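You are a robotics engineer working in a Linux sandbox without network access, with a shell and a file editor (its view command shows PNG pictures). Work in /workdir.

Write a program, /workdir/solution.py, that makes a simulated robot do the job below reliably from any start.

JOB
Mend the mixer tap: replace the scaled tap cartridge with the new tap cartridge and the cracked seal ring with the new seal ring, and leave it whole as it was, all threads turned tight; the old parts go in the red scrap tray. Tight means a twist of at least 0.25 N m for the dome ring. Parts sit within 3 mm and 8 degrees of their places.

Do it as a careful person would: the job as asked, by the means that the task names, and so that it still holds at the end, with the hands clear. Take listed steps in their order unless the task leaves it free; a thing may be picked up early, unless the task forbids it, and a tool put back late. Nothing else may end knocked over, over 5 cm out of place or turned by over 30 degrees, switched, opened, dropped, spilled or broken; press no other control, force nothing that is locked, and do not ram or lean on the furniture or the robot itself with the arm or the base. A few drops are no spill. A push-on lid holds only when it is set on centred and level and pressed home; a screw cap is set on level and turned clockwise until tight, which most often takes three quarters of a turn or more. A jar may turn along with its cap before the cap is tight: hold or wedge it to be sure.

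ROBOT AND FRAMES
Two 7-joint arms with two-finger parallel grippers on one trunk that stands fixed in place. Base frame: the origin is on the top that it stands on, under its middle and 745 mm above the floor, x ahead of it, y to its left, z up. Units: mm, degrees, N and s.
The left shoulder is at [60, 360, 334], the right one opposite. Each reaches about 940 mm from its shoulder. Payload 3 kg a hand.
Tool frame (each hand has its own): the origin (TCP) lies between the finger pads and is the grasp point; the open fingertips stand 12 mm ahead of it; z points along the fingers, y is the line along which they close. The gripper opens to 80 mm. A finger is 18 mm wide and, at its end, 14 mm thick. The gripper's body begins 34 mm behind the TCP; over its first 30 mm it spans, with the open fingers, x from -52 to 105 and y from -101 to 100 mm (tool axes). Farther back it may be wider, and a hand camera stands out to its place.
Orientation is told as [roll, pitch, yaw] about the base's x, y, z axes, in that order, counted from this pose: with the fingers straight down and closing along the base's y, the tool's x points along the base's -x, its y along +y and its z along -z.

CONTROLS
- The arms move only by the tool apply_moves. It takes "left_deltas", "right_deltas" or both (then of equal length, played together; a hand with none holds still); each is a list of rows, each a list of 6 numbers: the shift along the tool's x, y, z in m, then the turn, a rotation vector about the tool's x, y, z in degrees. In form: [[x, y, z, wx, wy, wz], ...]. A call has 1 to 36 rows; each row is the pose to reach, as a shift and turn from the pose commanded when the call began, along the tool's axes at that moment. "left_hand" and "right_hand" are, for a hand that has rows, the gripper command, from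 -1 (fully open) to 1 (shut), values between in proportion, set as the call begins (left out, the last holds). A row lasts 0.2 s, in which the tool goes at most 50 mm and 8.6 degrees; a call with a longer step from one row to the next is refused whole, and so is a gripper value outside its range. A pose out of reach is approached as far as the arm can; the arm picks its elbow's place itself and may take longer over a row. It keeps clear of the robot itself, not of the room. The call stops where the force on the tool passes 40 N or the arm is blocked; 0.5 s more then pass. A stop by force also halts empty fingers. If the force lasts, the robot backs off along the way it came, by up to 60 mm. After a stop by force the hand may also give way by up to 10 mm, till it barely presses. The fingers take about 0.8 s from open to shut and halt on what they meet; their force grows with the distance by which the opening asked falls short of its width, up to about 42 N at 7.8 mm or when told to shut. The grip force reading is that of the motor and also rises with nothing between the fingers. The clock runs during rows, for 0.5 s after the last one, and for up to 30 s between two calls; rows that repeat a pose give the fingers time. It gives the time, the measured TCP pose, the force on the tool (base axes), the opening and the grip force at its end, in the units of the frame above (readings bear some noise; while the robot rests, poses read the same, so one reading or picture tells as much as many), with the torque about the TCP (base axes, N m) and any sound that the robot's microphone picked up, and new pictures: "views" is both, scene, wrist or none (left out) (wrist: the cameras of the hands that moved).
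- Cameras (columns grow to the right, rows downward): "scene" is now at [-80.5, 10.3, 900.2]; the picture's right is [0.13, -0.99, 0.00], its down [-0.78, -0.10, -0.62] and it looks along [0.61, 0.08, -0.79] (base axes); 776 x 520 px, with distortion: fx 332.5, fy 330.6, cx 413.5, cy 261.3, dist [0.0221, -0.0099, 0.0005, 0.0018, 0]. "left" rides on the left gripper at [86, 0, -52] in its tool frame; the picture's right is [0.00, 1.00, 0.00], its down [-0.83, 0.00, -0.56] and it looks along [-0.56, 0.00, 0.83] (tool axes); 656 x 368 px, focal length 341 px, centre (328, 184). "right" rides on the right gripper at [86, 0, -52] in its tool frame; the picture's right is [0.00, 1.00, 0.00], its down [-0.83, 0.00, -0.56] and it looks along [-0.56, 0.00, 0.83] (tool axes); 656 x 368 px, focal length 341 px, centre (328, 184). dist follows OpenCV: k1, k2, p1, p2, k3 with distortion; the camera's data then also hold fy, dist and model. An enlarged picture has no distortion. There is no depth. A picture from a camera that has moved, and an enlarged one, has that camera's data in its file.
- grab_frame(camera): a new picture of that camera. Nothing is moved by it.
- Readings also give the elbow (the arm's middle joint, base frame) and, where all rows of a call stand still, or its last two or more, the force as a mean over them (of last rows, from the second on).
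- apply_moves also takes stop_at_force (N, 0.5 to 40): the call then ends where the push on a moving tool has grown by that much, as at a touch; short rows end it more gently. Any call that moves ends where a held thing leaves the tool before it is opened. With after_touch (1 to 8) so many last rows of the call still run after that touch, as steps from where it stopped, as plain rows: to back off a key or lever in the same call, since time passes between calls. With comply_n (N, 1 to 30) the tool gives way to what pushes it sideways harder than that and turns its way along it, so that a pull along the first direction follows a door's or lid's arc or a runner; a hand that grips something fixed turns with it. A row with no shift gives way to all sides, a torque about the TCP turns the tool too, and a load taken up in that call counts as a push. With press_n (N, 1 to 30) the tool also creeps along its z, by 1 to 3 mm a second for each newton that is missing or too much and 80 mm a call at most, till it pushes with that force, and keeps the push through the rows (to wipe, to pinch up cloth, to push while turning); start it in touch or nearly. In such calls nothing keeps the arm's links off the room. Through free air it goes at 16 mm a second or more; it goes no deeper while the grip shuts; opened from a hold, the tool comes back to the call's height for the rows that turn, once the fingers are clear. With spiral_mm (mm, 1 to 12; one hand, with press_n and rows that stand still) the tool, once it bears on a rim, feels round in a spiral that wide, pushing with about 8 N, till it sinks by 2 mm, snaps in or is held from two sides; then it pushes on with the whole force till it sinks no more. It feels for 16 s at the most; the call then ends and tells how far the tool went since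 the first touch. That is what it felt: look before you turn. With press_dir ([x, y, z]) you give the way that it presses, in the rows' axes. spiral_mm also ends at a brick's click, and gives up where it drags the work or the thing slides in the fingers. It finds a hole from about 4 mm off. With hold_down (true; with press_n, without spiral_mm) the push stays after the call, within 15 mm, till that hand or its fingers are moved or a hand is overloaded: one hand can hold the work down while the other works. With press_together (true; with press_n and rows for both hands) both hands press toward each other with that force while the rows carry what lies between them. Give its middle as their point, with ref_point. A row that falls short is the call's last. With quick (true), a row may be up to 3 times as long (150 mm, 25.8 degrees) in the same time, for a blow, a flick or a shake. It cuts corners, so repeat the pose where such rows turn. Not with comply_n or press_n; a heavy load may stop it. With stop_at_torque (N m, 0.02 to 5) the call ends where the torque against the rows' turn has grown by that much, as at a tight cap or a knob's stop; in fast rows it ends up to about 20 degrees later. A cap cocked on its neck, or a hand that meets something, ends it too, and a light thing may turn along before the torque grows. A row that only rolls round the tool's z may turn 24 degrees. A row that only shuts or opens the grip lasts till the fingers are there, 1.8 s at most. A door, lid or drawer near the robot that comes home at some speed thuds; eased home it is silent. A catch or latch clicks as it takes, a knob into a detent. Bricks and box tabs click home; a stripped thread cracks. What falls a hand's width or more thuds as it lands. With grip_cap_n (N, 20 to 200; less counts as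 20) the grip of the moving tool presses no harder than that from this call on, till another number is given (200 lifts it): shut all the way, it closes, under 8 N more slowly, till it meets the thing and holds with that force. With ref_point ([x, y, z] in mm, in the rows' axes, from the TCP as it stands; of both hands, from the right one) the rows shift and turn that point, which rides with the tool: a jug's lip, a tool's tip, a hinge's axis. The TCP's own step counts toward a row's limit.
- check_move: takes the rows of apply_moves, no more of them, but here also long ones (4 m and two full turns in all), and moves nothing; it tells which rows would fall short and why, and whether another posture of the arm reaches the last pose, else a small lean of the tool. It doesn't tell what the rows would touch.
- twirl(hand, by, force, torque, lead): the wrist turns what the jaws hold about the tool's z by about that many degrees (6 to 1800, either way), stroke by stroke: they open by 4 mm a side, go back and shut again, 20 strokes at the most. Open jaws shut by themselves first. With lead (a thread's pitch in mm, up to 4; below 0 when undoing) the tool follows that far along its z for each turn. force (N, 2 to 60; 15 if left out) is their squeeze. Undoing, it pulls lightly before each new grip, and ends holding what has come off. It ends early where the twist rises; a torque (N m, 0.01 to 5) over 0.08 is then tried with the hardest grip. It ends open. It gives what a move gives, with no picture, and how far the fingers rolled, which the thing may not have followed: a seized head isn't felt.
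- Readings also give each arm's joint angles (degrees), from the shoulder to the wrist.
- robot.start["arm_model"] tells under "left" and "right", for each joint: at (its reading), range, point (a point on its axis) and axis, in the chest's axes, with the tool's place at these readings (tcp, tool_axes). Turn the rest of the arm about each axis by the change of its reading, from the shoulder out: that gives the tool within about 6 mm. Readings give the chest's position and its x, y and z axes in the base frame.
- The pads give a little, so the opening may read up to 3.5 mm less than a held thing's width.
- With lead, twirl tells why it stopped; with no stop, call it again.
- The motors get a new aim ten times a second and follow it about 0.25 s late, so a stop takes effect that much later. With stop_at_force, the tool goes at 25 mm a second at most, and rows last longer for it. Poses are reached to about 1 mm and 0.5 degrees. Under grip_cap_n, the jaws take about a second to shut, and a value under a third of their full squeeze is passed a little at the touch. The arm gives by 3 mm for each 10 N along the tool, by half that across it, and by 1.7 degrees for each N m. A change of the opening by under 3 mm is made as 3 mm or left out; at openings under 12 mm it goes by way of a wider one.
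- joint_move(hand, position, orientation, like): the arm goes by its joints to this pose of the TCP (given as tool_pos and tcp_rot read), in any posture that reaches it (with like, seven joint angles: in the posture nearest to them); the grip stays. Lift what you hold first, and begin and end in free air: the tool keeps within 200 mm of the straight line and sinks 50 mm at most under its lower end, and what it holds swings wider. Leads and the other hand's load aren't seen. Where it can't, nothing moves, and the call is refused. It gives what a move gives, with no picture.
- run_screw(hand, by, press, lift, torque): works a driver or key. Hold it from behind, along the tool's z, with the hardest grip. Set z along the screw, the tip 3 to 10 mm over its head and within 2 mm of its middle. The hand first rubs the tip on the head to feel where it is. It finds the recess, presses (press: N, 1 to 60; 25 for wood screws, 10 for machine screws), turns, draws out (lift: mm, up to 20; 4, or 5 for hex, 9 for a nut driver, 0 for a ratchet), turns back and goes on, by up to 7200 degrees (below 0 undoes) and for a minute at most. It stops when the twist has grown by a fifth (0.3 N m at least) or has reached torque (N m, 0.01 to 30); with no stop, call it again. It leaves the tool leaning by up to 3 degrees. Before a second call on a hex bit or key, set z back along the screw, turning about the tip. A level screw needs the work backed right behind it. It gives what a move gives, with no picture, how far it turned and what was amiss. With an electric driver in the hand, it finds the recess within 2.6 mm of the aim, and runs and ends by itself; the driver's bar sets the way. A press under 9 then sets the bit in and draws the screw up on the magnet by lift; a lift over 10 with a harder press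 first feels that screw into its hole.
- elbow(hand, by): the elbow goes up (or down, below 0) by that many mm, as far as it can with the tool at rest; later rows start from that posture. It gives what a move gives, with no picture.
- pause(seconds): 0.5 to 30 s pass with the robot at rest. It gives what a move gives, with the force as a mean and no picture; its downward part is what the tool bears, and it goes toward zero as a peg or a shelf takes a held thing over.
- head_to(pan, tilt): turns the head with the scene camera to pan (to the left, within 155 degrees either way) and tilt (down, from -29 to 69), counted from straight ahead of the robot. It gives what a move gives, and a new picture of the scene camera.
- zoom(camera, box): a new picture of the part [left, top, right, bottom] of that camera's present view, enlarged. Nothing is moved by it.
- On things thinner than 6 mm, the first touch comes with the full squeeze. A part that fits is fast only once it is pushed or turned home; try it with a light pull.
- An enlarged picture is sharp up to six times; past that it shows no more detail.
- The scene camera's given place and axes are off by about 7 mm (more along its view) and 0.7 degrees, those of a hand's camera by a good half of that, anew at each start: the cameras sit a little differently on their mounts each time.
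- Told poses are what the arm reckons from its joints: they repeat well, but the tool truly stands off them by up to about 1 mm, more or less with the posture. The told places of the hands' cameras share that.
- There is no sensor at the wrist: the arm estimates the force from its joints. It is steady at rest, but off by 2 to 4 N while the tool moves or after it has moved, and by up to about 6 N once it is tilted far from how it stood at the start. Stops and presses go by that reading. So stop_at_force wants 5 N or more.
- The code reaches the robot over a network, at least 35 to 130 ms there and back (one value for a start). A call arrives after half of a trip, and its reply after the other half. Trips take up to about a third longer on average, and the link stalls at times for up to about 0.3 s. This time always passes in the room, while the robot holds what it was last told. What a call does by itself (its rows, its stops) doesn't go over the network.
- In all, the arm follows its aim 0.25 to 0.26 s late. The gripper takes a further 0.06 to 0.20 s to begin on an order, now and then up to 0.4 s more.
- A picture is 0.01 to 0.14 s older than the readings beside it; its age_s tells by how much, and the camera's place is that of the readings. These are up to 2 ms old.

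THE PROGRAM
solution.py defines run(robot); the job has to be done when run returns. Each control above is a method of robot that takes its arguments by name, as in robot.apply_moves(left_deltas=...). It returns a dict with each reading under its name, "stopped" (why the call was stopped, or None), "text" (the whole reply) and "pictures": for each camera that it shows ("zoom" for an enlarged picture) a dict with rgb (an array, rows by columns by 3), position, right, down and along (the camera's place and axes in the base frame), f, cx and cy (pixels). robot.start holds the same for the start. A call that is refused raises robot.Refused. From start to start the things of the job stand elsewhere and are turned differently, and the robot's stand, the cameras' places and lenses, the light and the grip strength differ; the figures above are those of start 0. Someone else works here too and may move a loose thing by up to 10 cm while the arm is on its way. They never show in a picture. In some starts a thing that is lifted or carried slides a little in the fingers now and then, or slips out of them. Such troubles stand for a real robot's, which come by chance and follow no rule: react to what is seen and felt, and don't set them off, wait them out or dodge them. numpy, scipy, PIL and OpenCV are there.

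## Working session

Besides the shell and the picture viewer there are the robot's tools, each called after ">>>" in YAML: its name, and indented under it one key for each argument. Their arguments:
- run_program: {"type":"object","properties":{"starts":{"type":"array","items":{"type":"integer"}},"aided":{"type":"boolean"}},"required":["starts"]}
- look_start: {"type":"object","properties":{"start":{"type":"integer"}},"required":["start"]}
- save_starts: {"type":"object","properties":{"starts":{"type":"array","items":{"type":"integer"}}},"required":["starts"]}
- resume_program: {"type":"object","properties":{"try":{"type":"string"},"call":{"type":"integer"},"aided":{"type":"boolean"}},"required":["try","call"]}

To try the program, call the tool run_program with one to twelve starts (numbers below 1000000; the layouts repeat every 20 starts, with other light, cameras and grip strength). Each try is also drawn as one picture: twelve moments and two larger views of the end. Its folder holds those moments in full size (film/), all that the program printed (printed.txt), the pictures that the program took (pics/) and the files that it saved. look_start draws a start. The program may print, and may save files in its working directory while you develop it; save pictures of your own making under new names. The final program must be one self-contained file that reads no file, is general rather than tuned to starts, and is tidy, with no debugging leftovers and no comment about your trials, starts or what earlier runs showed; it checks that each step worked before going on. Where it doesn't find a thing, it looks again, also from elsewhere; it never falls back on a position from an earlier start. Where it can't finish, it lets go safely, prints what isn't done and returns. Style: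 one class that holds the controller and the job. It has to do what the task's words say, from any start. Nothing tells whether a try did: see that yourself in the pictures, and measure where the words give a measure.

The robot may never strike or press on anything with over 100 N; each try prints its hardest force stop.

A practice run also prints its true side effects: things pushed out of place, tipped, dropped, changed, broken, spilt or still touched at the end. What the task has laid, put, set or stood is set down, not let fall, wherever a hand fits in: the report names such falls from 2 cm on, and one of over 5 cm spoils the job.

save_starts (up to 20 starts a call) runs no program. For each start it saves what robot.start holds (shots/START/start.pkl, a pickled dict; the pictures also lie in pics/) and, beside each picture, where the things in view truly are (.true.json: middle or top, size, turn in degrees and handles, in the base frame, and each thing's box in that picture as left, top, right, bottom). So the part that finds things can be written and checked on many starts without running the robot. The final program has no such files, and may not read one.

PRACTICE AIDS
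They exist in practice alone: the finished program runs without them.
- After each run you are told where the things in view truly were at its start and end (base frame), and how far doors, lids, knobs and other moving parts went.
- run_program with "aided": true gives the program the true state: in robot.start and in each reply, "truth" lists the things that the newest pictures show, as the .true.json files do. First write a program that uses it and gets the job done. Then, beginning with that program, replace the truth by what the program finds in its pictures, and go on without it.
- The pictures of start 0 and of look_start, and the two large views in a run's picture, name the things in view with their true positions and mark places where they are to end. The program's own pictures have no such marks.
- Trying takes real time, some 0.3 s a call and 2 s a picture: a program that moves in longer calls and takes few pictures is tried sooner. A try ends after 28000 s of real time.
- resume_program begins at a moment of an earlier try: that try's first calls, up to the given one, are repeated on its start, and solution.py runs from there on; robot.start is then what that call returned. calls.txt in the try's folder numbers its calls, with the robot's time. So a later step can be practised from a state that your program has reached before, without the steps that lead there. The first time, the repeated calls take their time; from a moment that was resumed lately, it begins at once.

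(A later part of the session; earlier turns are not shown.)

```bash
cd /workdir; sed -n 450,890p src/d_job.py
```

```text
            tool = thing.pose @ way.pose
            cost = way.cost + abs(posture(self.hand, tool)[3] - middle_heading(self.hand, tool[:3, 3]) - 45) / 10
            cost += 1000 * abs(tool[2, 1])
            if self.is_keyed(thing) and tilt(thing.pose) <= 45:
                at_seat = self.seat(thing) @ way.pose
                cost += 50 * (1 + way.pose[1, 0]) + 1500 * (not in_range("right", at_seat))
            yield cost, tool, way.opening, way

    def grip(self, thing, way):
        """Shuts the fingers on a thing and checks that they hold it."""
        self.way = way
        self.set_opening(0)
        self.require(way.widths[0] < self.read("grip_width") < way.widths[1], f"the fingers missed the {thing.name}")

    def take(self, thing, heading=None):
        """Brings the fingers round a thing that was just seen and shuts them."""
        corners = moved(thing.pose, corners_of(thing.looks))
        options = list(self.grip_options(thing))
        if heading is not None:
            options = [(way.cost + abs(posture(self.hand, tool)[3] - heading), tool, opening, way)
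                       for _, tool, opening, way in options]
        thing.hemmed_in += 1
        tool, way = self.choose(options, thing, corners[:, 2].min(), 15)
        thing.hemmed_in = 0
        self.set_opening(way.opening)
        self.travel(raised(tool, corners[:, 2].max() + 30 - tool[2, 3]))
        self.confirm(thing)
        tool = thing.pose @ way.pose
        self.require(self.feel(tool) < 3, f"the fingers met something at the {thing.name}")
        self.relax()
        self.grip(thing, way)
        self.in_hand = np.linalg.inv(way.pose)
        self.in_hand[[0, 2], 3] = moved(np.linalg.inv(self.tool()), thing.pose[:3, 3])[[0, 2]]

    def pick_up(self, thing):
        if thing is self.dome and self.on_tap(thing.pose) and thing.pose[2, 3] < self.seat(thing)[2, 3] + 6:
            self.unscrew()
        else:
            self.take(thing)
        start = self.aim
        stuck = self.move([raised(start, 14)], 2) or self.tool()[2, 3] < start[2, 3] + 10
        self.require(not stuck and self.read("wrist_force")[2] > -8, f"the {thing.name} doesn't come off")
        self.held = thing
        self.move([raised(start, 46 if thing is self.old_seal else 16)], 2)

    def check_grip(self):
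        """Looks how the held thing sits in the fingers, as it may have slid; tells whether it was made out."""
        thing, view, back = self.held, self.look(), np.linalg.inv(self.tool())
        view.pose, view.screens = back @ view.pose, [(view.fingers[0][0], np.eye(4))]
        width, squash = float(self.read("grip_width")), np.eye(4)
        if thing in self.seals and 14 < width < 33:
            across = self.in_hand[1, :3]
            squash[:3, :3] -= (1 - width / 37) * np.outer(across, across)
        seeds = [nudged(np.eye(4), [x, 0, z, 0, pitch, 0]) @ self.in_hand @ squash
                 for x in (0, -5, 5) for z in (0, 6) for pitch in (0, -12, 12)]
        fits = [fit(thing.looks, seeds[0], [view], [1, 0.3, 0.3, 0.5, 1, 1], (6, 4, 3, 2))]
        fits += [fit(thing.looks, seed, [view], [3, 0.3, 3, 1.5, 4, 1], (8, 5, 3, 2, 2)) for seed in seeds]
        scores = [likeness(thing.looks, pose, [view]) - 0.02 * np.linalg.norm((pose - seeds[0])[:3, 3]) for pose in fits]
        if max(scores[1:]) < scores[0] + 0.08:
            scores = scores[:1]
        if max(scores) > 0.3:
            self.in_hand = fits[int(np.argmax(scores))] @ np.linalg.inv(squash)
        return max(scores) > 0.3

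    def can_be_righted(self, thing, pose):
        """Tells whether a thing in this pose, if it lies on its side, leaves room for the grip that rights it."""
        if not (thing.side_grips and 45 < tilt(pose) < 135):
            return True
        way = thing.side_grips[0]
        tool = pose @ frame(yaw=bearing(pose[2, :2])) @ way.pose
        return in_range("right", tool) and self.is_clear([tool], self.standing(), way.opening) and self.reaches(tool)

    def put_down(self, places, room, headings, into=None):
        """Sets the held thing down at the best of these (cost, point) places, upright if the grip allows."""
        thing = self.held
        lean = posture(self.hand, np.linalg.inv(self.in_hand))[4:]
        steep = np.linalg.norm(lean)
        shares = [0] if steep > 80 else [1 - 12 / steep, 1 - 25 / steep, 0] if steep > 45 else [1, 0]
        options = []
        for (rank, share), heading in product(enumerate(shares), headings):
            tool = tool_pose(0, 0, 0, heading, *share * lean)
            lowest = min(moved(tool @ self.in_hand, thing.looks[0].corners)[:, 2].min(), -13.5)
            foot = at_height(moved(tool @ self.in_hand, middle_of(thing.looks)), lowest)
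            for cost, point in places:
                wanted = bearing(point - SHOULDERS[self.hand]) if share * steep > 30 else self.heading()
                options.append((cost + 3000 * rank + abs(wrapped(heading - wanted)) / 5, frame(point - foot) @ tool,
                                self.way.opening, None))
        tool, _ = self.choose(options, thing, max(point[2] for _, point in places), room,
                              lambda tool: into or self.can_be_righted(thing, tool @ self.in_hand))
        place = tool @ self.in_hand
        self.travel(raised(tool, max(30, 105 - tool[2, 3])))
        if into:
            self.confirm(into)
        if thing not in self.seals:
            self.check_grip()
        lack = self.feel(self.holding_at(place, 4)) + 4
        self.require(lack < 15, f"the {thing.name} met something on its way down")
        if not self.reading["stopped"]:
            self.feel(self.holding_at(place, -1), 1, 8)
        self.let_go()
        if tilt(thing.pose) <= 45:
            thing.pose = frame(at_height(thing.pose[:3, 3], self.ground(thing.pose[:3, 3])), bearing(thing.pose[:3, 0]))

    def put_aside(self):
        """Sets the held thing down on a free part of the board that both arms reach."""
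        points = moved(self.board.pose, [(x, y, BOARD_TOP) for x in range(-210, 211, 30) for y in range(-100, 81, 30)])
        free = np.min([np.linalg.norm(points[:, None, :2] - shape.points[::3, :2], axis=2).min(1)
                       for shape in self.standing()], axis=0)
        places = [(apart(point, self.held.pose[:3, 3]) + 3 * max(0, 90 - room), point) for point, room in zip(points, free)
                  if room > 40 and all(370 < apart(point, shoulder) < 770 for shoulder in SHOULDERS.values())]
        self.put_down(places, 25, range(0, 360, 15))

    def take_over(self, thing, giver):
        """Grips a part by its top, clear of the other hand, which holds it from below with its tool at giver."""
        fingers, middle = list(placed(finger_shape(45), giver)), middle_heading(self.hand, giver[:3, 3])

        def cost(way):
            tool = thing.pose @ way.pose
            room = min(gap(mine, other) for mine in placed(finger_shape(45), tool) for other in fingers)
            return abs(posture(self.hand, tool)[3] - middle) - 40 * room

        way = min(thing.grips, key=cost)
        tool = thing.pose @ way.pose
        self.set_opening(70)
        self.travel(tool @ frame(-120 * UP))
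        self.require(not self.move([tool], 5, stop_at_force=12), "the hands got in each other's way")
        self.grip(thing, way)
        self.in_hand = np.linalg.inv(way.pose)

    def turn_over(self):
        """Hands a part that is held from below to the other hand; where that fails, the first one keeps it."""
        thing = self.held
        self.travel(meeting_pose(self.hand))
        self.check_grip()
        giver, keeper = self.tool(), (self.hand, self.way, self.in_hand)
        thing.pose, self.held = giver @ self.in_hand, None
        self.switch(other_hand(self.hand))
        if self.attempt(f"turning the {thing.name} over", lambda: self.take_over(thing, giver)):
            taker = self.hand, self.way, self.in_hand
            self.switch(*keeper)
            keeper = taker
        self.set_opening(70)
        self.move([self.aim @ frame(-120 * UP)], 10)
        self.park()
        self.switch(*keeper)
        self.held = thing

    def fetch(self, thing):
        """Ends with the right hand holding the thing from its top."""
        for _ in range(5):
            self.locate(thing)
            self.pick_up(thing)
            if self.hand == "right" and any(self.way is way for way in thing.grips):
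                return
            if any(self.way is way for way in thing.under_grips):
                self.turn_over()
            self.put_aside()
        raise RuntimeError(f"the {thing.name} won't stand upright")

    def holding_at(self, pose, rise=0.0):
        """The tool's pose that has the held part in this pose, or so much above it."""
        return raised(pose @ np.linalg.inv(self.in_hand), rise)

    def insert(self, seat, hover, allowance, force=12):
        """Lines the held part up so far above its seat and leads it down, a little aside if it keeps catching."""
        for aside in ((0, 0), (0, 0), (1, 0), (-1, 0), (0, 1), (0, -1), (2, 0), (-2, 0)):
            self.move([self.holding_at(seat, hover)], 3)
            self.require(self.check_grip(), f"the {self.held.name} doesn't sit right in the fingers")
            self.move([self.holding_at(seat, hover)], 3)
            over, goal = (self.holding_at(seat, rise) @ frame((*aside, 0)) for rise in (hover - 4, -2))
            self.move([over, goal], 2.5, stop_at_force=force)
            if self.held.pose[2, 3] - seat[2, 3] < allowance:
                return
        raise RuntimeError(f"the {self.held.name} doesn't go to its seat")

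    def facing(self, point, heading):
        """The upright pose at a point that a held round part has when the tool is at this heading."""
        return frame(point, heading - posture(self.hand, np.linalg.inv(self.in_hand))[3])

    def regrip(self, heading):
        """Takes the dome ring anew, at the same height and this heading."""
        height = self.tool()[2, 3]
        self.let_go()
        self.roll(heading - self.heading())
        self.move([tool_pose(*self.tap.pose[:2, 3], height, heading)], 5)
        self.grip(self.dome, self.dome.grips[0])

    def unscrew(self):
        """Turns the dome ring until a light pull finds it free, and ends holding it."""
        first = middle_heading(self.hand, self.tap.pose[:3, 3]) - 120
        self.take(self.dome, first)
        for _ in range(10):
            self.require(not self.roll(240, 1.0), "the dome ring doesn't turn")
            aim, height = self.aim, self.tool()[2, 3]
            self.move([raised(aim, 4)], 1.5)
            if self.tool()[2, 3] > height + 2.5 and self.read("wrist_force")[2] > -5:
                return
            self.move([aim], 2)
            self.regrip(first)
        raise RuntimeError("the dome ring doesn't come off its thread")

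    def tighten(self):
        """Turns the dome ring down until it bears a twist well above what counts as tight."""
        first = middle_heading(self.hand, self.tap.pose[:3, 3]) + 120
        self.take(self.dome, first)
        for _ in range(14):
            slack = self.read("ft_torque")[2]
            if self.roll(-240, -1.2, 15, stop_at_torque=0.55) or self.read("ft_torque")[2] - slack > 0.35:
                twists = []
                for _ in range(3):
                    self.roll(-3, step=1)
                    twists.append(self.read("ft_torque")[2])
                if min(max(twists), max(twists) - slack) > 0.45:
                    self.roll(1)
                    self.let_go()
                    return
            self.regrip(first)
        raise RuntimeError("the dome ring doesn't get tight")

    # ------------------------------------------------------------ the steps

    def survey(self):
        self.aim = self.tool()
        self.use("right")
        scene = self.find_board()
        views = self.calibrate()
        for part in (self.lever, self.dome, self.old_cartridge, self.old_seal):
            part.pose = self.seat(part)
        scene.fingers = []
        fit(self.board.looks, self.board.pose, [scene], np.zeros(6), (10, 6, 4, 3, 2), [4, 4, 6, 0.5, 0.5, 0.5])
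        for thing in (self.leaflet, self.tray, self.cartridge, self.seal):
            thing.pose = self.spot(thing, [scene] + views[:4], self.tap.pose[:3, 3], 450)
        for thing in (self.tray, self.cartridge, self.seal):
            if thing.pose is None:
                self.locate(thing)
        self.surveyed = True

    def recover(self, thing):
        """Finds a part that has fallen or, for the old seal ring, has been carried along."""
        if thing is self.old_seal and thing.pose is None:
            thing.pose, thing.lost = self.old_cartridge.pose @ frame(CARTRIDGE_SHOULDER * UP), False
        self.locate(thing, self.hand if thing is self.old_seal else "right")

    def make_room(self, thing):
        """Sets aside the nearest part, as neither hand gets at the thing."""
        thing.hemmed_in = 0
        for other in self.neighbours(thing)[:1]:
            self.locate(other)
            self.pick_up(other)
            self.undo(other)
            self.put_aside()
            self.locate(other)

    def take_off(self, thing):
        """Takes a part off the tap and sets it aside."""
        self.locate(thing)
        if self.on_tap(thing.pose):
            self.undo(thing)
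            self.pick_up(thing)
            self.put_aside()
            self.locate(thing)
        self.require(not self.on_tap(thing.pose), f"the {thing.name} is still on the tap")

    def scrap(self, thing):
        """Puts an old part in the tray. The old seal ring comes out of the tap on the old cartridge's neck."""
        self.locate(self.tray, self.scrap_hand())
        self.locate(thing, self.scrap_hand())
        riding = self.is_riding()
        set_down = riding and thing is self.old_seal
        if not (self.in_tray(thing) and (set_down or self.tries >= 5)):
            self.pick_up(thing)
            if riding and thing is self.old_cartridge:
                self.old_seal.pose, self.old_seal.lost = None, True
            ends = [(25.0 * (39 - abs(x)), moved(self.tray.pose, (x, 0, TRAY_FLOOR))) for x in (-39, 39, -33, 33, -25, 25)]
            self.put_down(ends, 7, bearing(self.tray.pose[:3, 0]) + np.arange(0, 360, 15), self.tray)
            self.locate(thing, self.hand)
        self.require(self.in_tray(thing), f"the {thing.name} isn't in the tray")
        self.done.append(thing)

    def scrap_hand(self):
        """The hand that reaches both ends of the tray."""
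        far = self.tray.pose is not None and apart(self.tray.pose[:3, 3], SHOULDERS["right"]) > 765
        return "left" if far else "right"

    def undo(self, thing):
        self.done = [other for other in self.done if other is not thing]

    def hold_to(self, thing, condition, trouble):
        """Reopens a finished job where its result doesn't hold."""
        if not condition:
            self.undo(thing)
            raise RuntimeError(trouble)

    def verify(self, thing):
        """Looks whether a part that was fitted is still seated."""
        self.locate(thing)
        self.hold_to(thing, self.is_seated(thing), f"the {thing.name} has left its seat")

    def refit(self, thing):
        """Puts a part on the tap, unless it is there, and looks whether it is seated."""
        if self.on_tap(thing.pose):
            self.locate(thing)
        if thing is self.dome or not self.is_seated(thing):
            (self.fit_cartridge, self.fit_seal, self.fit_dome, self.fit_lever)[self.stack.index(thing)]()
            self.let_go()
            self.locate(thing)
        self.require(self.is_seated(thing), f"the {thing.name} isn't seated")
        self.done.append(thing)

    def fit_cartridge(self):
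        self.inspect(self.tap, "right")
        self.fetch(self.cartridge)
        self.travel(self.holding_at(self.seat(self.cartridge), 48))
        self.insert(self.seat(self.cartridge), 42, 2)

    def fit_seal(self):
        """Slips the squeezed ring over the stem, where it rounds out, and down the neck."""
        thing, heading = self.seal, bearing(self.tap.pose[:3, 0]) + 90
        self.verify(self.cartridge)
        neck = moved(self.cartridge.pose, CARTRIDGE_SHOULDER * UP)
        if self.on_tap(thing.pose):
            self.take(thing)
            self.held, heading = thing, self.heading()
        else:
            self.fetch(thing)
            self.travel(self.holding_at(self.facing(neck, heading), 48))
            upright = self.check_grip() and abs(self.in_hand[1, 2]) < 0.12
            self.require(upright, "the new seal ring doesn't sit right in the fingers")
            self.move([self.holding_at(self.facing(neck, heading), 42)], 3)
            self.require(self.feel(self.holding_at(self.facing(neck, heading), 24), 2.5) < 3,
                         "the new seal ring misses the stem")
        self.insert(self.facing(neck, heading), 24, 7, 9)

    def fit_dome(self):
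        thing = self.dome
        if not self.on_tap(thing.pose):
            self.verify(self.seal)
        if not self.is_seated(thing, 6):
            self.fetch(thing)
            seat = self.facing(self.seat(thing)[:3, 3], middle_heading(self.hand, self.tap.pose[:3, 3]) + 120)
            self.travel(self.holding_at(seat, 60))
            self.insert(seat, 54, 6.5)
            self.let_go()
        self.tighten()
        thing.pose = self.seat(thing)

    def fit_lever(self):
        thing = self.lever
        if not self.on_tap(thing.pose):
            self.locate(self.cartridge)
        self.fetch(thing)
        seat = frame(at_height(moved(self.cartridge.pose, 60 * UP), thing.seat), bearing(self.cartridge.pose[:3, 0]))
        self.travel(self.holding_at(seat, 32))
        self.sounds = ""
        self.insert(seat, 26, 4, 22)
        for step, force in ((0.7, 34), (2, 40), (4, 40)):
            if "snap" not in self.sounds:
                self.relax()
                self.feel(raised(self.aim, -10 - 8 * step), step, force)

    def check_tray(self):
        """Looks whether the old parts still lie in the tray."""
        self.locate(self.tray, self.scrap_hand())
        for part in (self.old_cartridge, self.old_seal):
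            self.locate(part, self.hand)
            self.hold_to(part, self.in_tray(part), f"the {part.name} has left the tray")
        self.done.append(self.tray)

    def job(self, thing):
        """Words and action for one of the jobs."""
        if thing is self.tray:
            return "checking the scrap tray", self.check_tray
        if thing in self.stack:
            return f"fitting the {thing.name}", lambda: self.refit(thing)
        return f"scrapping the {thing.name}", lambda: self.scrap(thing)

    def next_step(self):
        """What has to be done next, going by where the parts were last seen: words and action."""
        if not self.surveyed:
            return "finding the tap and the parts", self.survey
        for part in self.parts:
            if part.lost:
                return f"finding the {part.name}", lambda: self.recover(part)
            if part.hemmed_in > 1:
                return f"making room at the {part.name}", lambda: self.make_room(part)
        thing = next(thing for thing in self.jobs if thing not in self.done)
        if self.is_riding() and self.old_cartridge not in self.done:
            thing = self.old_cartridge
        above = self.stack[self.stack.index(thing) + 1:] if thing in self.stack else []
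        if thing not in self.stack and self.on_tap(thing.pose):
            above = self.stack
        for part in above[::-1]:
            if self.on_tap(part.pose):
                return f"taking the {part.name} off", lambda: self.take_off(part)
        return self.job(thing)

    def free_hand(self):
        """Sets down what the hand holds, if need be right where it is, and rises clear."""
        def set_aside():
            if self.held:
                self.move([raised(self.aim, 20)], 2)
                self.put_aside()

        def set_down():
            if self.held:
                self.feel(raised(self.aim, 13 - self.aim[2, 3]))

        def rise():
            self.let_go()
            self.move([raised(self.aim, max(0, 170 - self.aim[2, 3]))], 10)
            if self.elbow_swing() > 70:
                self.park()

        for action in (set_aside, set_down, rise):
            self.attempt("freeing the hand", action)

    def attempt(self, words, action):
        try:
            action()
            return True
        except (RuntimeError, self.robot.Refused) as trouble:
            print(f"Trouble in {words}: {trouble}")
            return False

    def run(self):
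        setbacks = []
        while len(self.done) < len(self.jobs) and len(setbacks) < 16:
            words, action = self.next_step()
            self.tries = setbacks.count(words)
            if self.tries == 6:
                break
            if not self.attempt(words, action):
                setbacks.append(words)
                self.free_hand()
        self.attempt("taking the hand clear", self.park)
        left = [self.job(thing)[0] for thing in self.jobs if thing not in self.done]
        print("Not done: " + ", ".join(left) if left else "The tap is mended.")


def run(robot):
    TapMender(robot).run()
```

```bash
cd /workdir; cat src/a_geometry.py src/c_shapes.py
```

```text
from functools import lru_cache
from itertools import product
from types import SimpleNamespace

import cv2
import numpy as np
from scipy.ndimage import map_coordinates
from scipy.spatial import ConvexHull
from scipy.spatial.transform import Rotation

UP = np.array([0.0, 0.0, 1.0])


# ---------------------------------------------------------------- frames

def turn(axis, degrees):
    return Rotation.from_euler(axis, degrees, degrees=True).as_matrix()


def frame(position=(0, 0, 0), yaw=0.0, lean=np.eye(3)):
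    """A 4 x 4 pose: leant first, then turned about the vertical."""
    pose = np.eye(4)
    pose[:3, :3], pose[:3, 3] = turn("z", yaw) @ lean, position
    return pose


def moved(pose, points):
    return np.asarray(points, float) @ pose[:3, :3].T + pose[:3, 3]


def nudged(pose, step):
    """The pose shifted by step[:3] and turned about its origin by the rotation vector step[3:]."""
    out = pose.copy()
    out[:3, :3] = Rotation.from_rotvec(step[3:], degrees=True).as_matrix() @ pose[:3, :3]
    out[:3, 3] += step[:3]
    return out


def bearing(vector):
    return float(np.degrees(np.arctan2(vector[1], vector[0])))


def wrapped(degrees):
    return (degrees + 180.0) % 360.0 - 180.0


def at_height(point, z):
    return np.array([point[0], point[1], z], float)


def raised(pose, rise):
    return frame(rise * UP) @ pose


def tilt(pose):
    """The angle between a pose's z and the vertical."""
    return float(np.degrees(np.arccos(np.clip(pose[2, 2], -1, 1))))


def apart(a, b):
    """The level distance between two points."""
    return float(np.hypot(a[0] - b[0], a[1] - b[1]))


# ---------------------------------------------------------------- shapes

def solid(corners, tone=None, spacing=2.5):
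    """A convex solid: its faces, and points along its edges with the two faces that meet there.

    Its tone is the mix of red, green and blue in which it outshines what lies around it.
    A solid without a tone is not looked for; it only hides things and stands in the way.
    """
    corners = np.asarray(corners, float)
    hull = ConvexHull(corners)
    normals, rows = hull.equations[:, :3], []
    for face, (ends, others) in enumerate(zip(hull.simplices, hull.neighbors)):
        for k, other in enumerate(others):
            if other > face and normals[face] @ normals[other] < 0.99999:
                start, span = corners[ends[k - 1]], corners[ends[k - 2]] - corners[ends[k - 1]]
                length = np.linalg.norm(span)
                count = max(1, round(length / spacing))
                rows += [[start + span * (i + 0.5) / count, span / length, normals[face], normals[other]]
                         for i in range(count)]
    points, tangents, first, second = np.array(rows).transpose(1, 0, 2)
    return SimpleNamespace(planes=np.unique(hull.equations.round(6), axis=0), corners=corners, tone=tone,
                           points=points, tangents=tangents, first=first, second=second, hollow=False)


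def box(xs, ys, zs, tone=None, spacing=2.5):
    return solid([(x, y, z) for x in xs for y in ys for z in zs], tone, spacing)


def lathe(profile, tone=None, centre=(0, 0), sides=40):
    """A round solid from (radius, height) pairs."""
    angles = np.arange(sides) * 2 * np.pi / sides
    return solid([(centre[0] + r * np.cos(a), centre[1] + r * np.sin(a), z)
                  for r, z in profile for a in angles], tone)


def bore(radius, depth, tone):
    """A round hole right through a thing."""
    shape = lathe([(radius, 0), (radius, depth)], tone)
    shape.hollow = True
    return shape


def slab(half_x, half_y, radius, z):
    """The corners of a level rectangle with rounded corners."""
    return [(sx * (half_x - radius + radius * np.cos(a)), sy * (half_y - radius + radius * np.sin(a)), z)
            for sx in (-1, 1) for sy in (-1, 1) for a in np.linspace(0, np.pi / 2, 5)]


def bar(half_width, thickness, root, tip, tone):
    """A bar along y; root and tip give y and the height of its top."""
    return solid([(x, y, z - depth) for x in (-half_width, half_width) for y, z in (root, tip)
                  for depth in (0, thickness)], tone)


def corners_of(solids):
    return np.concatenate([shape.corners for shape in solids])


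def middle_of(solids):
    """The middle of a thing's main solid."""
    return solids[0].corners.mean(0)


def placed(solids, pose):
    """The solids as they stand in the room: sample points, their faces and their bounds."""
    for shape in solids:
        points = moved(pose, np.vstack([shape.points, shape.corners, shape.corners.mean(0)]))
        yield SimpleNamespace(points=points, planes=shape.planes @ np.linalg.inv(pose),
                              low=points.min(0), high=points.max(0))


def gap(one, other):
    """How far two placed solids are apart at least; below zero where they overlap."""
    bounds = max((one.low - other.high).max(), (other.low - one.high).max())
    if bounds > 40:
        return bounds
    return min((a.points @ b.planes[:, :3].T + b.planes[:, 3]).max(1).min() for a, b in ((one, other), (other, one)))


# ---------------------------------------------------------------- the things of the job
# Each is given in its own frame. The tap and its board share one: the origin lies on the table
# under the tap's axis, x runs along the board and the spout points along -y.

ANY, SHINY, WHITE, DARK = (0, 0, 0), (0.3, 0.3, 0.3), (0.5, 0.2, -0.1), (-0.1, -0.7, 0.6)
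RED, GREEN, BLUE = (0.6, -0.4, -0.2), (-0.6, 0.7, -0.3), (-0.5, -0.2, 0.6)
SAGE, WOOD, BRASS, NOT_GREEN = (-0.9, 0.6, 0.1), (0.5, 0.1, -0.6), (0.4, 0.3, -0.7), (0.6, -0.7, 0.3)
INK = (-0.3, -0.3, -0.3)
BOARD_TOP, TRAY_FLOOR, CARTRIDGE_SHOULDER = 12.0, 4.0, 32.2


def panel(corners, proud, tone, spacing):
    """A patch on the leaflet's sloping sheet; its corners are given along the sheet and up from its lower edge."""
    sheet = frame((0, -94, 2), 0, turn("x", 60.8))
    return solid(moved(sheet, [(x, up, z) for x, up in corners for z in (proud - 0.5, proud)]), tone, spacing)


BOARD = [box((-259.8, 259.8), (-139.8, 110), (11.9, 12), SAGE, 6)] + [
    box(np.multiply(xs, sx), np.multiply(ys, sy), (18.1, 18.6), WOOD, 2) for sx in (-1, 1) for sy in (-1, 1)
    for xs, ys in (((55.6, 62.7), (27.5, 52.7)), ((37.5, 56.5), (45.6, 52.7)))]
BOARD_BULK = [box((-260, 260), (-140, 110), (0, BOARD_TOP), None, 10), lathe([(16.3, 12), (16.3, 20)], centre=(205, 50))] + [
    box((37.5 * sx, 62.7 * sx), (27.5 * sy, 52.7 * sy), (12, 18)) for sx in (-1, 1) for sy in (-1, 1)]
TABLE = [box((-900, 900), (-900, 900), (-20, 0), None, 500)]
TAP = [box((-54.9, 54.9), (-44.9, 44.9), (12, 26.9), DARK), lathe([(27.15, 32), (27.15, 32.5)], SHINY),
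       lathe([(23.5, 26.9), (23.5, 85)]), lathe([(21, 85), (21, 96)], BRASS),
       bar(11, 13.5, (-20, 67), (-93.4, 73), ANY), lathe([(9, 48), (9, 62)], centre=(0, -84), sides=12)]
LEVER = [lathe([(22.8, 0), (22.8, 16), (20.1, 22)], ANY), bar(8.1, 6.2, (-19, 20.4), (-84.8, 30.7), ANY),
         lathe([(2.15, 24.2), (2.15, 24.7)], RED, (-4.04, -4.07), 16),
         lathe([(2.15, 24.2), (2.15, 24.7)], BLUE, (4.04, -4.07), 16)]
DOME = [lathe([(24.85, 0), (24.85, 16), (23.85, 19), (19.6, 22), (14.6, 24)], ANY),
        lathe([(12.75, 24), (12.75, 24.1)], ANY), lathe([(21.3, -0.1), (21.3, 0)], ANY)]
TRAY = [solid(slab(70.1, 50.1, 11.9, 24) + slab(70.1, 50.1, 11.9, 21) + slab(66.9, 48.5, 11.9, 0), RED, 4)]
TRAY_BULK = [box((-70, 70), (-50, 50), (0, TRAY_FLOOR))] + [
    box(xs, ys, (0, 24)) for sign in (-1, 1)
    for xs, ys in (((-70, 70), (45 * sign, 50 * sign)), ((65 * sign, 70 * sign), (-50, 50)))]
LEAFLET = [panel([(x, up) for x in (-210, 210) for up in (0, 301)], 0, ANY, 12),
           panel([(x, up) for x in (85, 165) for up in (51, 116)], 0.6, INK, 3),
           panel([(-80, 37), (-4, 15), (25, 52), (25, 62), (-9, 75), (-45, 86), (-58, 80)], 0.6, INK, 3)]
LEAFLET_BULK = [solid([(x, y, z) for x in (-210, 210) for y, z in ((-96, 0), (53, 265), (96, 265), (96, 0))], None, 8)]


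def cartridge_shape(body, neck, stem):
    return [lathe([(17.2, 0), (17.2, 32.2)], body), lathe([(12.05, 32.2), (12.05, 49), (11.05, 50)], neck),
            box((-3.95, 3.95), (-3.95, 3.95), (50, 67.6), stem, 1.5),
            box((-2.45, 2.45), (-20.15, -17), (23.1, 31.9), neck, 1)]


def seal_shape(ring, hole):
    return [lathe([(18.4, 0), (18.95, 0.6), (18.95, 5.1), (18.4, 5.7)], ring), bore(12.85, 5.7, hole)]


def resting(solids, lean, yaws):
    """The poses in which a thing may rest on the level 0, leant like this."""
    lowest = (solids[0].corners @ lean.T)[:, 2].min()
    return [frame(-lowest * UP, yaw, lean) for yaw in yaws]


def leant_all_round(rise, lean):
    return [frame(rise * UP, yaw, turn("x", lean)) @ frame(yaw=-yaw) for yaw in range(0, 360, 60)]


def tipped(thing, pose):
    """Poses near a level one in which a thing, either way up, leans on an edge."""
    middle = frame(middle_of(thing.looks))
    centre = frame((pose @ middle)[:3, 3])
    poses = [pose] + [pose @ middle @ frame(lean=turn("y", 180)) @ np.linalg.inv(middle)] * bool(thing.under_grips)
    return [centre @ place @ np.linalg.inv(centre) @ level for level in poses for place in leant_all_round(4, 20)]


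def make_thing(name, looks, bulk=None, leans=(), hue=(ANY, -1, 1), **facts):
    """leans pairs each lean about x in which the thing may rest with the yaws that are worth trying.

    hue is a tone with the least and the most tint of it that the thing shows.
    """
    rests = [pose for lean, yaws in leans for pose in resting(looks, turn("x", lean), yaws)]
    spare_grips = dict(makeshift_grips=[], side_grips=[], under_grips=[])
    return SimpleNamespace(name=name, looks=looks, bulk=bulk or looks, rests=rests, hue=hue,
                           pose=None, score=0.0, lost=False, hemmed_in=0, **{**spare_grips, **facts})


def grip_way(pose, width, cost=0.0, spare=13.0, give=3.5):
    """A way to hold a thing: the tool's pose in its frame, the opening to come with, the widths when it is held."""
    return SimpleNamespace(pose=pose, opening=width + spare, widths=(width - give, width + 3), cost=cost)


def altered(way, pose, extra_cost=0.0):
    return SimpleNamespace(**{**vars(way), "pose": pose, "cost": way.cost + extra_cost})


def grips(points, width, headings, aside=0.0, cost=0.0, **options):
    """Ways to hold an upright thing from above, at these points (y, z), the best first."""
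    return [grip_way(tool_pose(0, *point, heading) @ frame((0, aside, 0)), width, cost + 150.0 * rank, **options)
            for rank, point in enumerate(points) for heading in headings]


def under_grips(height, width, headings):
    """Ways to hold a thing that lies upside down."""
    return [grip_way(tool_pose(0, 0, height, heading, 0, 180), width) for heading in headings]


def side_grips(height, width, pitch, skews=(0,), cost=0.0, **options):
    """Ways to hold a thing that lies with its x upward; the tool is so far from its axis and turned by a skew."""
    return [grip_way(tool_pose(0, 0, height, 0, 0, pitch) @ frame(yaw=skew), width, cost, **options) for skew in skews]


# ---------------------------------------------------------------- the arms

DOWN, ALL_SIDES = np.diag([-1.0, 1.0, -1.0]), (-135, -45, 45, 135)
SHOULDERS = {"left": np.array([60.0, 360.0, 334.0]), "right": np.array([60.0, -360.0, 334.0])}
UPPER_ARM, FOREARM, WRIST_OFFSET, WRIST_BACK = 327.0, 393.0, 88.0, 207.0
PALM = [box((-32, 32), (-102, 102), (-100, -34), None, 8), box((-54, 0), (-18, 18), (-100, -34), None, 8),
        box((30, 108), (-25, 25), (-80, -34), None, 8), lathe([(60, -270), (60, -100)], sides=8)]
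SLEEVE = [lathe([(70, -60), (70, FOREARM)], sides=8)]


@lru_cache(maxsize=None)
def finger_shape(opening):
    return [box((-10, 10), (side * opening / 2, side * (opening / 2 + thickness)), zs, None, 4)
            for side in (-1, 1) for thickness, zs in ((15, (-10, 10)), (27, (-34, -10)))]


def tool_pose(x, y, z, heading, roll=0.0, pitch=0.0):
    """Heading 0 has the fingers closing along y and the camera toward -x; pitch raises the camera."""
    return frame((x, y, z), heading, Rotation.from_rotvec([roll, pitch, 0], degrees=True).as_matrix() @ DOWN)


def other_hand(hand):
    return "left" if hand == "right" else "right"


def middle_heading(hand, point):
    """The heading that has the wrist in the middle of its range."""
    return bearing(point - SHOULDERS[hand]) + (45 if hand == "right" else -45)


def posture(hand, pose):
    """The six values of tool_pose, with the heading counted as the wrist has to turn."""
    attitude, middle = pose[:3, :3] @ DOWN, middle_heading(hand, pose[:3, 3])
    heading = middle + wrapped(2 * bearing(Rotation.from_matrix(attitude).as_quat()[:1:-1]) - middle)
    lean = Rotation.from_matrix(turn("z", -heading) @ attitude).as_rotvec(degrees=True)
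    return np.r_[pose[:3, 3], heading, lean[:2]]


def between(hand, start, goal, step):
    """Tool poses from start to goal, no further apart than step and than the wrist may turn in a row."""
    here, there = posture(hand, start), posture(hand, goal)
    count = int(max(np.linalg.norm((there - here)[:3]) / step, np.linalg.norm((there - here)[3:]) / 7.5)) + 1
    return [tool_pose(*values) for values in np.linspace(here, there, count + 1)[1:]]


def meeting_pose(hand):
    """Where a hand points at the other one, to hand something over."""
    point = np.array([480.0, 0.0, 330.0])
    swing = frame(point, 0, turn("x", 90 if hand == "right" else -90))
    return swing @ tool_pose(0, 0, 0, middle_heading(hand, point))


def row_to(start, goal):
    step = np.linalg.inv(start) @ goal
    return np.r_[step[:3, 3] / 1000, Rotation.from_matrix(step[:3, :3]).as_rotvec(degrees=True)].tolist()


def after_row(start, row, share=1.0):
    return start @ nudged(np.eye(4), share * np.multiply(row, [1000, 1000, 1000, 1, 1, 1]))


def wrist_place(hand, tool):
    behind = moved(tool, -WRIST_BACK * UP)
    toward = SHOULDERS[hand] + 250 * UP - behind
    toward -= tool[:3, 2] * (toward @ tool[:3, 2])
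    return behind + WRIST_OFFSET * toward / np.linalg.norm(toward)


def in_range(hand, tool):
    """Tells whether the arm can stretch and its wrist can turn that far."""
    values = posture(hand, tool)
    return (abs(values[3] - middle_heading(hand, values[:3])) < 150 and apart(values, SHOULDERS[hand]) > 340
            and np.linalg.norm(wrist_place(hand, tool) - SHOULDERS[hand]) < UPPER_ARM + FOREARM)


def forearm_pose(hand, tool):
    """Where the forearm lies, from the wrist along its z to the elbow, with the elbow up."""
    wrist = wrist_place(hand, tool)
    line = SHOULDERS[hand] - wrist
    span = np.linalg.norm(line)
    bend = np.arccos(np.clip((FOREARM ** 2 + span ** 2 - UPPER_ARM ** 2) / (2 * FOREARM * span), -1, 1))
    return frame(wrist, bearing(line), turn("y", np.degrees(np.arccos(line[2] / span) - bend)))
```

```bash
cd /workdir; cat src/b_vision.py; cat dev/wrap.py dev/h3.py dev/opt.py dev/drop.py
```

```text
# ---------------------------------------------------------------- seeing

def project(view, points):
    local = (points - view.pose[:3, 3]) @ view.pose[:3, :3]
    return view.centre + view.f * local[..., :2] / np.maximum(local[..., 2:], 1.0)


def make_view(picture, mount=None):
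    """A picture with its camera's pose, put right by the camera's measured mounting error."""
    told = np.eye(4)
    told[:3] = np.column_stack([picture[key] for key in ("right", "down", "along", "position")])
    rgb = picture["rgb"].astype(np.float32)
    return SimpleNamespace(rgb=cv2.GaussianBlur(rgb / rgb.mean(), (0, 0), 0.8), told=told,
                           pose=told if mount is None else told @ mount, f=picture["f"],
                           centre=np.array([picture["cx"], picture["cy"]]) - 0.5, screens=[], maps={})


def hidden(points, eye, solids, pose):
    """Tells which of the points these solids hide from the eye."""
    back = np.linalg.inv(pose)
    points, eye = moved(back, points), moved(back, eye)
    result = np.zeros(len(points), bool)
    for shape in solids:
        near = points @ shape.planes[:, :3].T + shape.planes[:, 3] + 0.3
        far = shape.planes[:, :3] @ eye + shape.planes[:, 3] + 0.3
        share = near / np.where(near == far, 1e-9, near - far)
        enters = np.where(near > 0, np.where(far > 0, 2.0, share), 0.0).max(axis=1)
        leaves = np.where((near <= 0) & (far > 0), share, 1.0).min(axis=1)
        result |= enters < leaves
    return result


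def outline(solids, pose, view, clip=True):
    """The edges that the view should show: points in the thing's frame, outward normals, tones."""
    eye = moved(np.linalg.inv(pose), view.pose[:3, 3])
    found = []
    for shape in solids:
        if shape.tone is None:
            continue
        rays = eye - shape.points
        first, second = (shape.first * rays).sum(1) > 0, (shape.second * rays).sum(1) > 0
        sharp = (shape.first * shape.second).sum(1) < 0.6
        keep = (first == second) & sharp if shape.hollow else first != second
        if not any(shape.tone):
            keep |= first & second & sharp
        outward = np.cross(shape.tangents, rays)
        outward *= np.where((outward * (shape.points - shape.corners.mean(0))).sum(1) < 0, -1, 1)[:, None]
        found.append(np.stack([shape.points, shape.tangents, outward / np.linalg.norm(outward, axis=1)[:, None],
                               np.broadcast_to(shape.tone, rays.shape)], 1)[keep])
    points, tangents, outward, tones = np.concatenate(found).transpose(1, 0, 2)
    world = moved(pose, points)
    pixels = project(view, world)
    along = project(view, moved(pose, points + 0.1 * tangents)) - pixels
    normals = along[:, ::-1] * [1, -1] / (np.linalg.norm(along, axis=1)[:, None] + 1e-9)
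    normals *= np.sign(((project(view, moved(pose, points + 0.1 * outward)) - pixels) * normals).sum(1))[:, None]
    keep = ((pixels > 2) & (pixels < np.array(view.rgb.shape[1::-1]) - 3)).all(1) | (not clip)
    for screen, place in [([] if solids[-1].hollow else solids, pose)] + view.screens:
        keep[keep] = ~hidden(world[keep], view.pose[:3, 3], screen, place)
    return points[keep], normals[keep], tones[keep]


def edge_offsets(view, pixels, normals, tones, reach):
    """How far along each normal the picture's edge lies, and how clear that edge is (0 to 1)."""
    steps = np.arange(-reach - 1, reach + 1.01, 0.5)
    spots = pixels[:, None] + steps[:, None] * normals[:, None]
    colours = np.stack([map_coordinates(view.rgb[..., c], [spots[..., 1], spots[..., 0]], order=1, mode="nearest")
                        for c in range(3)], -1)
    fall = colours[:, :-2] - colours[:, 2:]
    strength = np.where(tones.any(1)[:, None], (fall * tones[:, None]).sum(-1), 0.4 * np.linalg.norm(fall, axis=-1))
    before, here, after = strength[:, :-2], strength[:, 1:-1], strength[:, 2:]
    clear = np.where((here >= before) & (here > after) & (here > 0), here ** 2 / (here ** 2 + 0.025 ** 2), 0)
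    best = (clear * np.sqrt(np.abs(here)) * np.exp(-(steps[2:-2] / reach) ** 2)).argmax(1)
    pick = np.arange(len(pixels)), best
    bend = np.minimum(before[pick] - 2 * here[pick] + after[pick], -1e-9)
    return steps[2:-2][best] + np.clip(0.25 * (before[pick] - after[pick]) / bend, -0.25, 0.25), clear[pick]


def fit(solids, pose, views, slack, reaches=(8, 5, 3, 2, 2), mount_slack=None):
    """Draws a thing's pose onto its edges in the views.

    slack tells how far each of the six pose values is likely to be off. With mount_slack,
    the mounting error that the views' camera has in all of them is fitted too.
    """
    slack = np.r_[slack, np.zeros(6) if mount_slack is None else mount_slack]
    free, values, start = np.flatnonzero(slack), np.zeros(12), [view.pose for view in views]

    def seen(values, outlines):
        placed = nudged(pose, values[:6])
        for view, camera in zip(views, start):
            view.pose = camera @ nudged(np.eye(4), values[6:])
        return [project(view, moved(placed, lines[0])) for view, lines in zip(views, outlines)]

    for reach in reaches:
        outlines = [outline(solids, nudged(pose, values[:6]), view) for view in views]
        normals = np.concatenate([lines[1] for lines in outlines])
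        if len(normals) < 12:
            return pose
        pixels = seen(values, outlines)
        offsets, clear = np.concatenate([edge_offsets(view, spots, *lines[1:], reach) for view, spots, lines
                                         in zip(views, pixels, outlines) if len(spots)], axis=1)
        pull = np.column_stack([((np.concatenate(seen(values + 0.01 * np.eye(12)[k], outlines))
                                  - np.concatenate(pixels)) * normals).sum(1) / 0.01 for k in free])
        step, stiffness = np.zeros(len(free)), 4.0 / slack[free] ** 2
        for spread in np.geomspace(reach, 0.2 * reach, 6):
            weights = clear / (1 + ((offsets - pull @ step) / spread) ** 2) ** 2
            step = np.linalg.solve(pull.T * weights @ pull + np.diag(stiffness),
                                   pull.T * weights @ offsets - stiffness * values[free])
        values[free] += step
        seen(values, outlines)
    return nudged(pose, values[:6])


def edges_found(solids, pose, views):
    """For each point of the expected outlines: how clearly (0 to 1) an edge lies right there."""
    found = [np.zeros(0)]
    for view in views:
        points, normals, tones = outline(solids, pose, view)
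        if len(points):
            offsets, clear = edge_offsets(view, project(view, moved(pose, points)), normals, tones, 2)
            found.append(clear * (np.abs(offsets) < 1.0))
    return np.concatenate(found)


def likeness(solids, pose, views):
    """The share of the expected outlines that the views show."""
    found = edges_found(solids, pose, views)
    return found.sum() / (len(found) + 10)


def tint(solids, pose, views, tone):
    """How much the colour just inside the outline of a thing's main solid leans toward a tone."""
    colours = []
    for view in views:
        points, normals, _ = outline(solids[:1], pose, view)
        columns, rows = (project(view, moved(pose, points)) - 1.5 * normals).round().astype(int).T
        colours += list(view.rgb[rows, columns] + 0.01)
    return np.median(np.dot(colours, tone) / np.sum(colours, axis=1)) if colours else 0.0


def edge_map(view, tone):
    """For 16 directions and each pixel: how clear an edge of this tone lies close by."""
    if tone not in view.maps:
        slopes = [cv2.Sobel(view.rgb, -1, dx, 1 - dx) / -8 for dx in (1, 0)]
        layers = []
        for angle in np.arange(16) * np.pi / 8:
            fall, skew = (slopes[0] * np.float32(np.cos(a)) + slopes[1] * np.float32(np.sin(a))
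                          for a in (angle, angle + np.pi / 2))
            fall, skew = (x @ np.float32(tone) if any(tone) else 0.4 * np.linalg.norm(x, axis=-1) for x in (fall, skew))
            strength = np.maximum(fall - np.abs(skew), 0) ** 2
            layers.append(np.pad(cv2.dilate(strength / (strength + 0.025 ** 2), np.ones((5, 5))), 1))
        view.maps[tone] = np.array(layers, np.float16)
    return view.maps[tone]


def on_level(view, pixels, z):
    """Where the rays through these pixels meet the level z."""
    rays = np.dstack([(pixels - view.centre) / view.f, np.ones(pixels.shape[:2])]) @ view.pose[:3, :3].T
    return view.pose[:3, 3] + rays * (z - view.pose[2, 3]) / np.minimum(rays[..., 2:], -1e-3)


def search(solids, rests, view, allowed, count=6):
    """Slides a thing over the picture in each of its resting poses; gives the likeliest poses.

    allowed tells, for an array of places of the thing's middle, which of them to try.
    """
    height, width = view.rgb.shape[:2]
    grid = np.dstack(np.meshgrid(np.arange(2, width, 4.0), np.arange(2, height, 4.0)))
    tiles = [np.s_[row:row + 32, column:column + 32]
             for row in range(0, len(grid), 32) for column in range(0, len(grid[0]), 32)]
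    bare = SimpleNamespace(**{**vars(view), "screens": []})
    found = []
    for rest in rests:
        middle = moved(rest, middle_of(solids))
        places = on_level(view, grid, middle[2])
        tried = allowed(places)
        for tile in tiles:
            shifts = places[tile][tried[tile]] - middle
            if not len(shifts):
                continue
            points, normals, tones = outline(solids, frame(shifts.mean(0)) @ rest, bare, clip=False)
            some = np.linspace(0, len(points) - 1, 70).astype(int)
            pixels = project(view, moved(rest, points[some])[:, None] + shifts).round().astype(int) + 1
            columns, rows = pixels[..., 0].clip(0, width + 1), pixels[..., 1].clip(0, height + 1)
            layers = np.round(np.arctan2(normals[some, 1], normals[some, 0]) * 8 / np.pi).astype(int) % 16
            scores = np.mean([edge_map(view, tuple(tone))[layer, row, column] for tone, layer, row, column
                              in zip(tones[some], layers, rows, columns)], axis=0, dtype=np.float32)
            found += [(scores[k], frame(shifts[k]) @ rest) for k in np.argsort(-scores)[:count]]
    best = []
    for _, pose in sorted(found, key=lambda pair: -pair[0]):
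        if len(best) < count and all(np.abs(pose - other)[:3].max(0) @ [40, 0, 40, 1] > 14 for other in best):
            best.append(pose)
    return best


# ================================================================ DEV LOGGING (never part of the final program)
import pickle, time, traceback, sys
_LOG = open('dev.txt', 'w'); _EV = []; _T = {}; _PIC = [0]
_NAMES = {'lever': 'tap lever', 'dome ring': 'dome ring', 'old cartridge': 'scaled tap cartridge', 'new cartridge': 'tap cartridge',
          'old seal ring': 'cracked seal ring', 'new seal ring': 'seal ring', 'scrap tray': 'scrap tray', 'tap': 'tap body', 'leaflet': 'mixer tap leaflet', 'board': 'mixer tap board'}
_MID = {'lever': (0, -32.6, 16), 'dome ring': (0, 0, 12), 'old cartridge': (0, -1.5, 34), 'new cartridge': (0, -1.5, 34), 'old seal ring': (0, 0, 3), 'new seal ring': (0, 0, 3),
        'scrap tray': (0, 0, 12.5), 'tap': (0, -26.7, 54), 'leaflet': (0, 0, 133), 'board': (0, -15, 11)}
def _log(*a): print(*a, file=_LOG, flush=True)
def _r(x, n=1): return np.round(np.asarray(x, float), n).tolist()
def _cmp(thing, pose):
    if pose is None: return 'None'
    t = _T.get(_NAMES.get(thing.name)); s = f"p {_r(pose[:3, 3])} yaw {bearing(pose[:3, 0]):.1f} tilt {tilt(pose):.1f}"
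    if t and 'centre' in t: s += f" | err {_r(moved(pose, _MID[thing.name]) - t['centre'])} true yaw {t['yaw']} tilt {t['tilt']}"
    return s
class _Spy:
    def __init__(s, robot): s._r = robot; s.start = robot.start if 'scene' in robot.start.get('pictures', {}) else {**robot.start, 'pictures': {'scene': {'rgb': np.zeros((520, 776, 3))}}}; s.Refused = robot.Refused; s.n = 0; s._note(robot.start)
    def _note(s, o):
        for t in o.get('truth') or []: _T[t['name']] = t
    def __getattr__(s, name):
        def f(**k):
            o = getattr(s._r, name)(**k); s.n += 1; s._note(o)
            if name == 'apply_moves':
                h = 'left' if 'left_deltas' in k else 'right'; rows = k[h + '_deltas']
                _log(f"    {s.n} t{o['clock']} {h[0]} n{len(rows)} d{_r(np.array(rows[-1]) * [1000, 1000, 1000, 1, 1, 1])}", {a: b for a, b in k.items() if 'deltas' not in a} or '',
                     '->', o[h + '_tool_pos'], o[h + '_tcp_rot'], 'F', o[h + '_wrist_force'], 'T', o[h + '_ft_torque'][2], 'w', o[h + '_grip_width'], 'g', o[h + '_grip_force'], 'J', [round(x) for x in o[h + '_joint angles']], 'E', round(o[h + '_elbow'][2]),
                     'HEARD ' + str(o['heard']) if o.get('heard') else '', 'STOP ' + o['stopped'][:110] if o['stopped'] else '', 'SHORT' if 'out of reach' in o['text'] else '')
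            elif name in ('grab_frame', 'zoom'): _PIC[0] = s.n; _log(f"    {s.n} picture")
            elif name in ('elbow', 'joint_move'): _log(f"    {s.n} {name}", k, '->', o[k['hand'] + '_tool_pos'], 'J', [round(x) for x in o[k['hand'] + '_joint angles']], 'E', round(o[k['hand'] + '_elbow'][2]))
            elif name == 'check_move': _log(f"    {s.n} check", o['text'][:100])
            return o
        return f
def _wrap(name, after=None):
    inner = getattr(TapMender, name)
    def f(self, *a, **k):
        t0 = time.process_time()
        if after is None: _log(f"# {name}", *[x.name for x in a if hasattr(x, 'name')], f"(call {self.robot.n} t{self.reading['clock']})")
        try: out = inner(self, *a, **k)
        except RuntimeError as e: _log(f"  !! {name}: {e}"); raise
        if after: _log(f"  {name} [{time.process_time() - t0:.1f}s]", after(self, out, *a))
        return out
    setattr(TapMender, name, f)
def _keep(self, kind, thing, views, pose):
    _EV.append(dict(kind=kind, name=thing.name, pose=pose, views=[dict(n=v.n, pose=v.pose.copy(), tool=v.tool, w=v.w) for v in views if hasattr(v, 'n')],
                    world={t.name: t.pose for t in self.things}, truth=dict(_T), hand=self.hand))
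_look = TapMender.look
def _l(self):
    v = _look(self); v.n = _PIC[0]; v.tool = self.tool(); v.w = float(self.read('grip_width')); self._view = v; return v
TapMender.look = _l
def _spot(self, pose, thing, views, *a):
    _keep(self, 'spot', thing, views, pose)
    return f"{thing.name}: {_cmp(thing, pose)} like {[round(float(likeness(thing.looks, pose, [v])), 2) for v in views] if pose is not None else ''}" + (f' tint {tint(thing.looks, pose, views, thing.hue[0]):.2f}' if pose is not None and any(thing.hue[0]) else '')
_cg = TapMender.check_grip
def _cg2(self):
    self._old = self.in_hand; return _cg(self)
TapMender.check_grip = _cg2
def _grip(self, ok):
    p, o = self.in_hand, self._old; _keep(self, 'grip', self.held, [self._view], o)
    return f"{self.held.name}: {ok} diff {_r(p[:3, 3] - o[:3, 3])} rot {_r(Rotation.from_matrix(p[:3, :3] @ o[:3, :3].T).as_rotvec(degrees=True))} like {likeness(self.held.looks, p, [self._view]):.2f} {_cmp(self.held, self.tool() @ p)}"
_wrap('spot', _spot); _wrap('check_grip', _grip)
_wrap('refit_tap', lambda s, o, v: f"{_cmp(s.tap, s.tap.pose)} like {likeness(TAP, s.tap.pose, v):.2f}")
_wrap('calibrate', lambda s, o: f"{_cmp(s.tap, s.tap.pose)} like {likeness(s.board.looks, s.tap.pose, o):.2f} mount {_r(s.mounts[s.hand][:3, 3])}")
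_wrap('choose', lambda s, o, *a: _r(posture(s.hand, o[0])))
_wrap('confirm', lambda s, o, t: (_keep(s, 'confirm', t, [s._view], t.pose), f"{t.name} {_cmp(t, t.pose)} like {likeness(t.looks, t.pose, [s._view]):.2f}")[1])
for _n in ('survey', 'take_off', 'scrap', 'fit_cartridge', 'fit_seal', 'fit_dome', 'fit_lever', 'free_hand', 'put_down', 'pick_up', 'tighten', 'insert', 'refit', 'recover', 'make_room', 'turn_over', 'take_over'): _wrap(_n)
def run(robot):
    try: TapMender(_Spy(robot)).run()
    except Exception: _log(traceback.format_exc()); print(traceback.format_exc()[-600:])
    pickle.dump(_EV, open('events.pkl', 'wb'))

def _survey(self):
    self.aim = self.tool(); self.use("right")
    run, call, lost, done = _RESUME
    ev = [e for e in pickle.load(open(f'/workdir/runs/{run}/events.pkl', 'rb')) if e['views'] and e['views'][0]['n'] <= call]
    for t in self.things: t.pose = ev[-1]['world'][t.name]
    self.move([raised(self.aim, max(0, 250 - self.aim[2, 3]))], 10)
    if self.elbow_swing() > 70: self.park()
    self.calibrate()
    for n in lost: getattr(self, n).lost = True
    self.done = [getattr(self, n) for n in done]
    self.surveyed = True
TapMender.survey = _survey
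_RESUME=('046_start22',242,['dome','old_cartridge','old_seal'],['old_cartridge'])

# ---- DEV: lets go of the load now and then in mid-carry, to exercise the recovery
import random
_DROPS = {}
_play = TapMender.play
def _p(self, rows, **options):
    t = self.held
    key = t and (t.name, len(self.done))
    if t and not options and len(rows) > 7 and np.hypot(*rows[-1][:2]) > 0.02 and _DROPS.get(key, 0) < 1 and random.random() < _P.get(t.name, _P['*']):
        _DROPS[key] = _DROPS.get(key, 0) + 1
        k = random.randrange(1, len(rows) - 2); aim = self.aim
        _play(self, rows[:k])
        rest = [row_to(self.aim, after_row(aim, r)) for r in rows[k:k + 3]]
        _log(f"# DROP {t.name} at {_r(t.pose[:3, 3])}")
        self.held = None
        _play(self, rest, **{f"{self.hand}_hand": float(np.clip(1 - (self.way.widths[1] + 8) / 40, -1, 1))})
        t.pose = self.tool() @ self.in_hand
        self.lose(t)
    return _play(self, rows, **options)
TapMender.play = _p
_P = {'*': 0.8}
```

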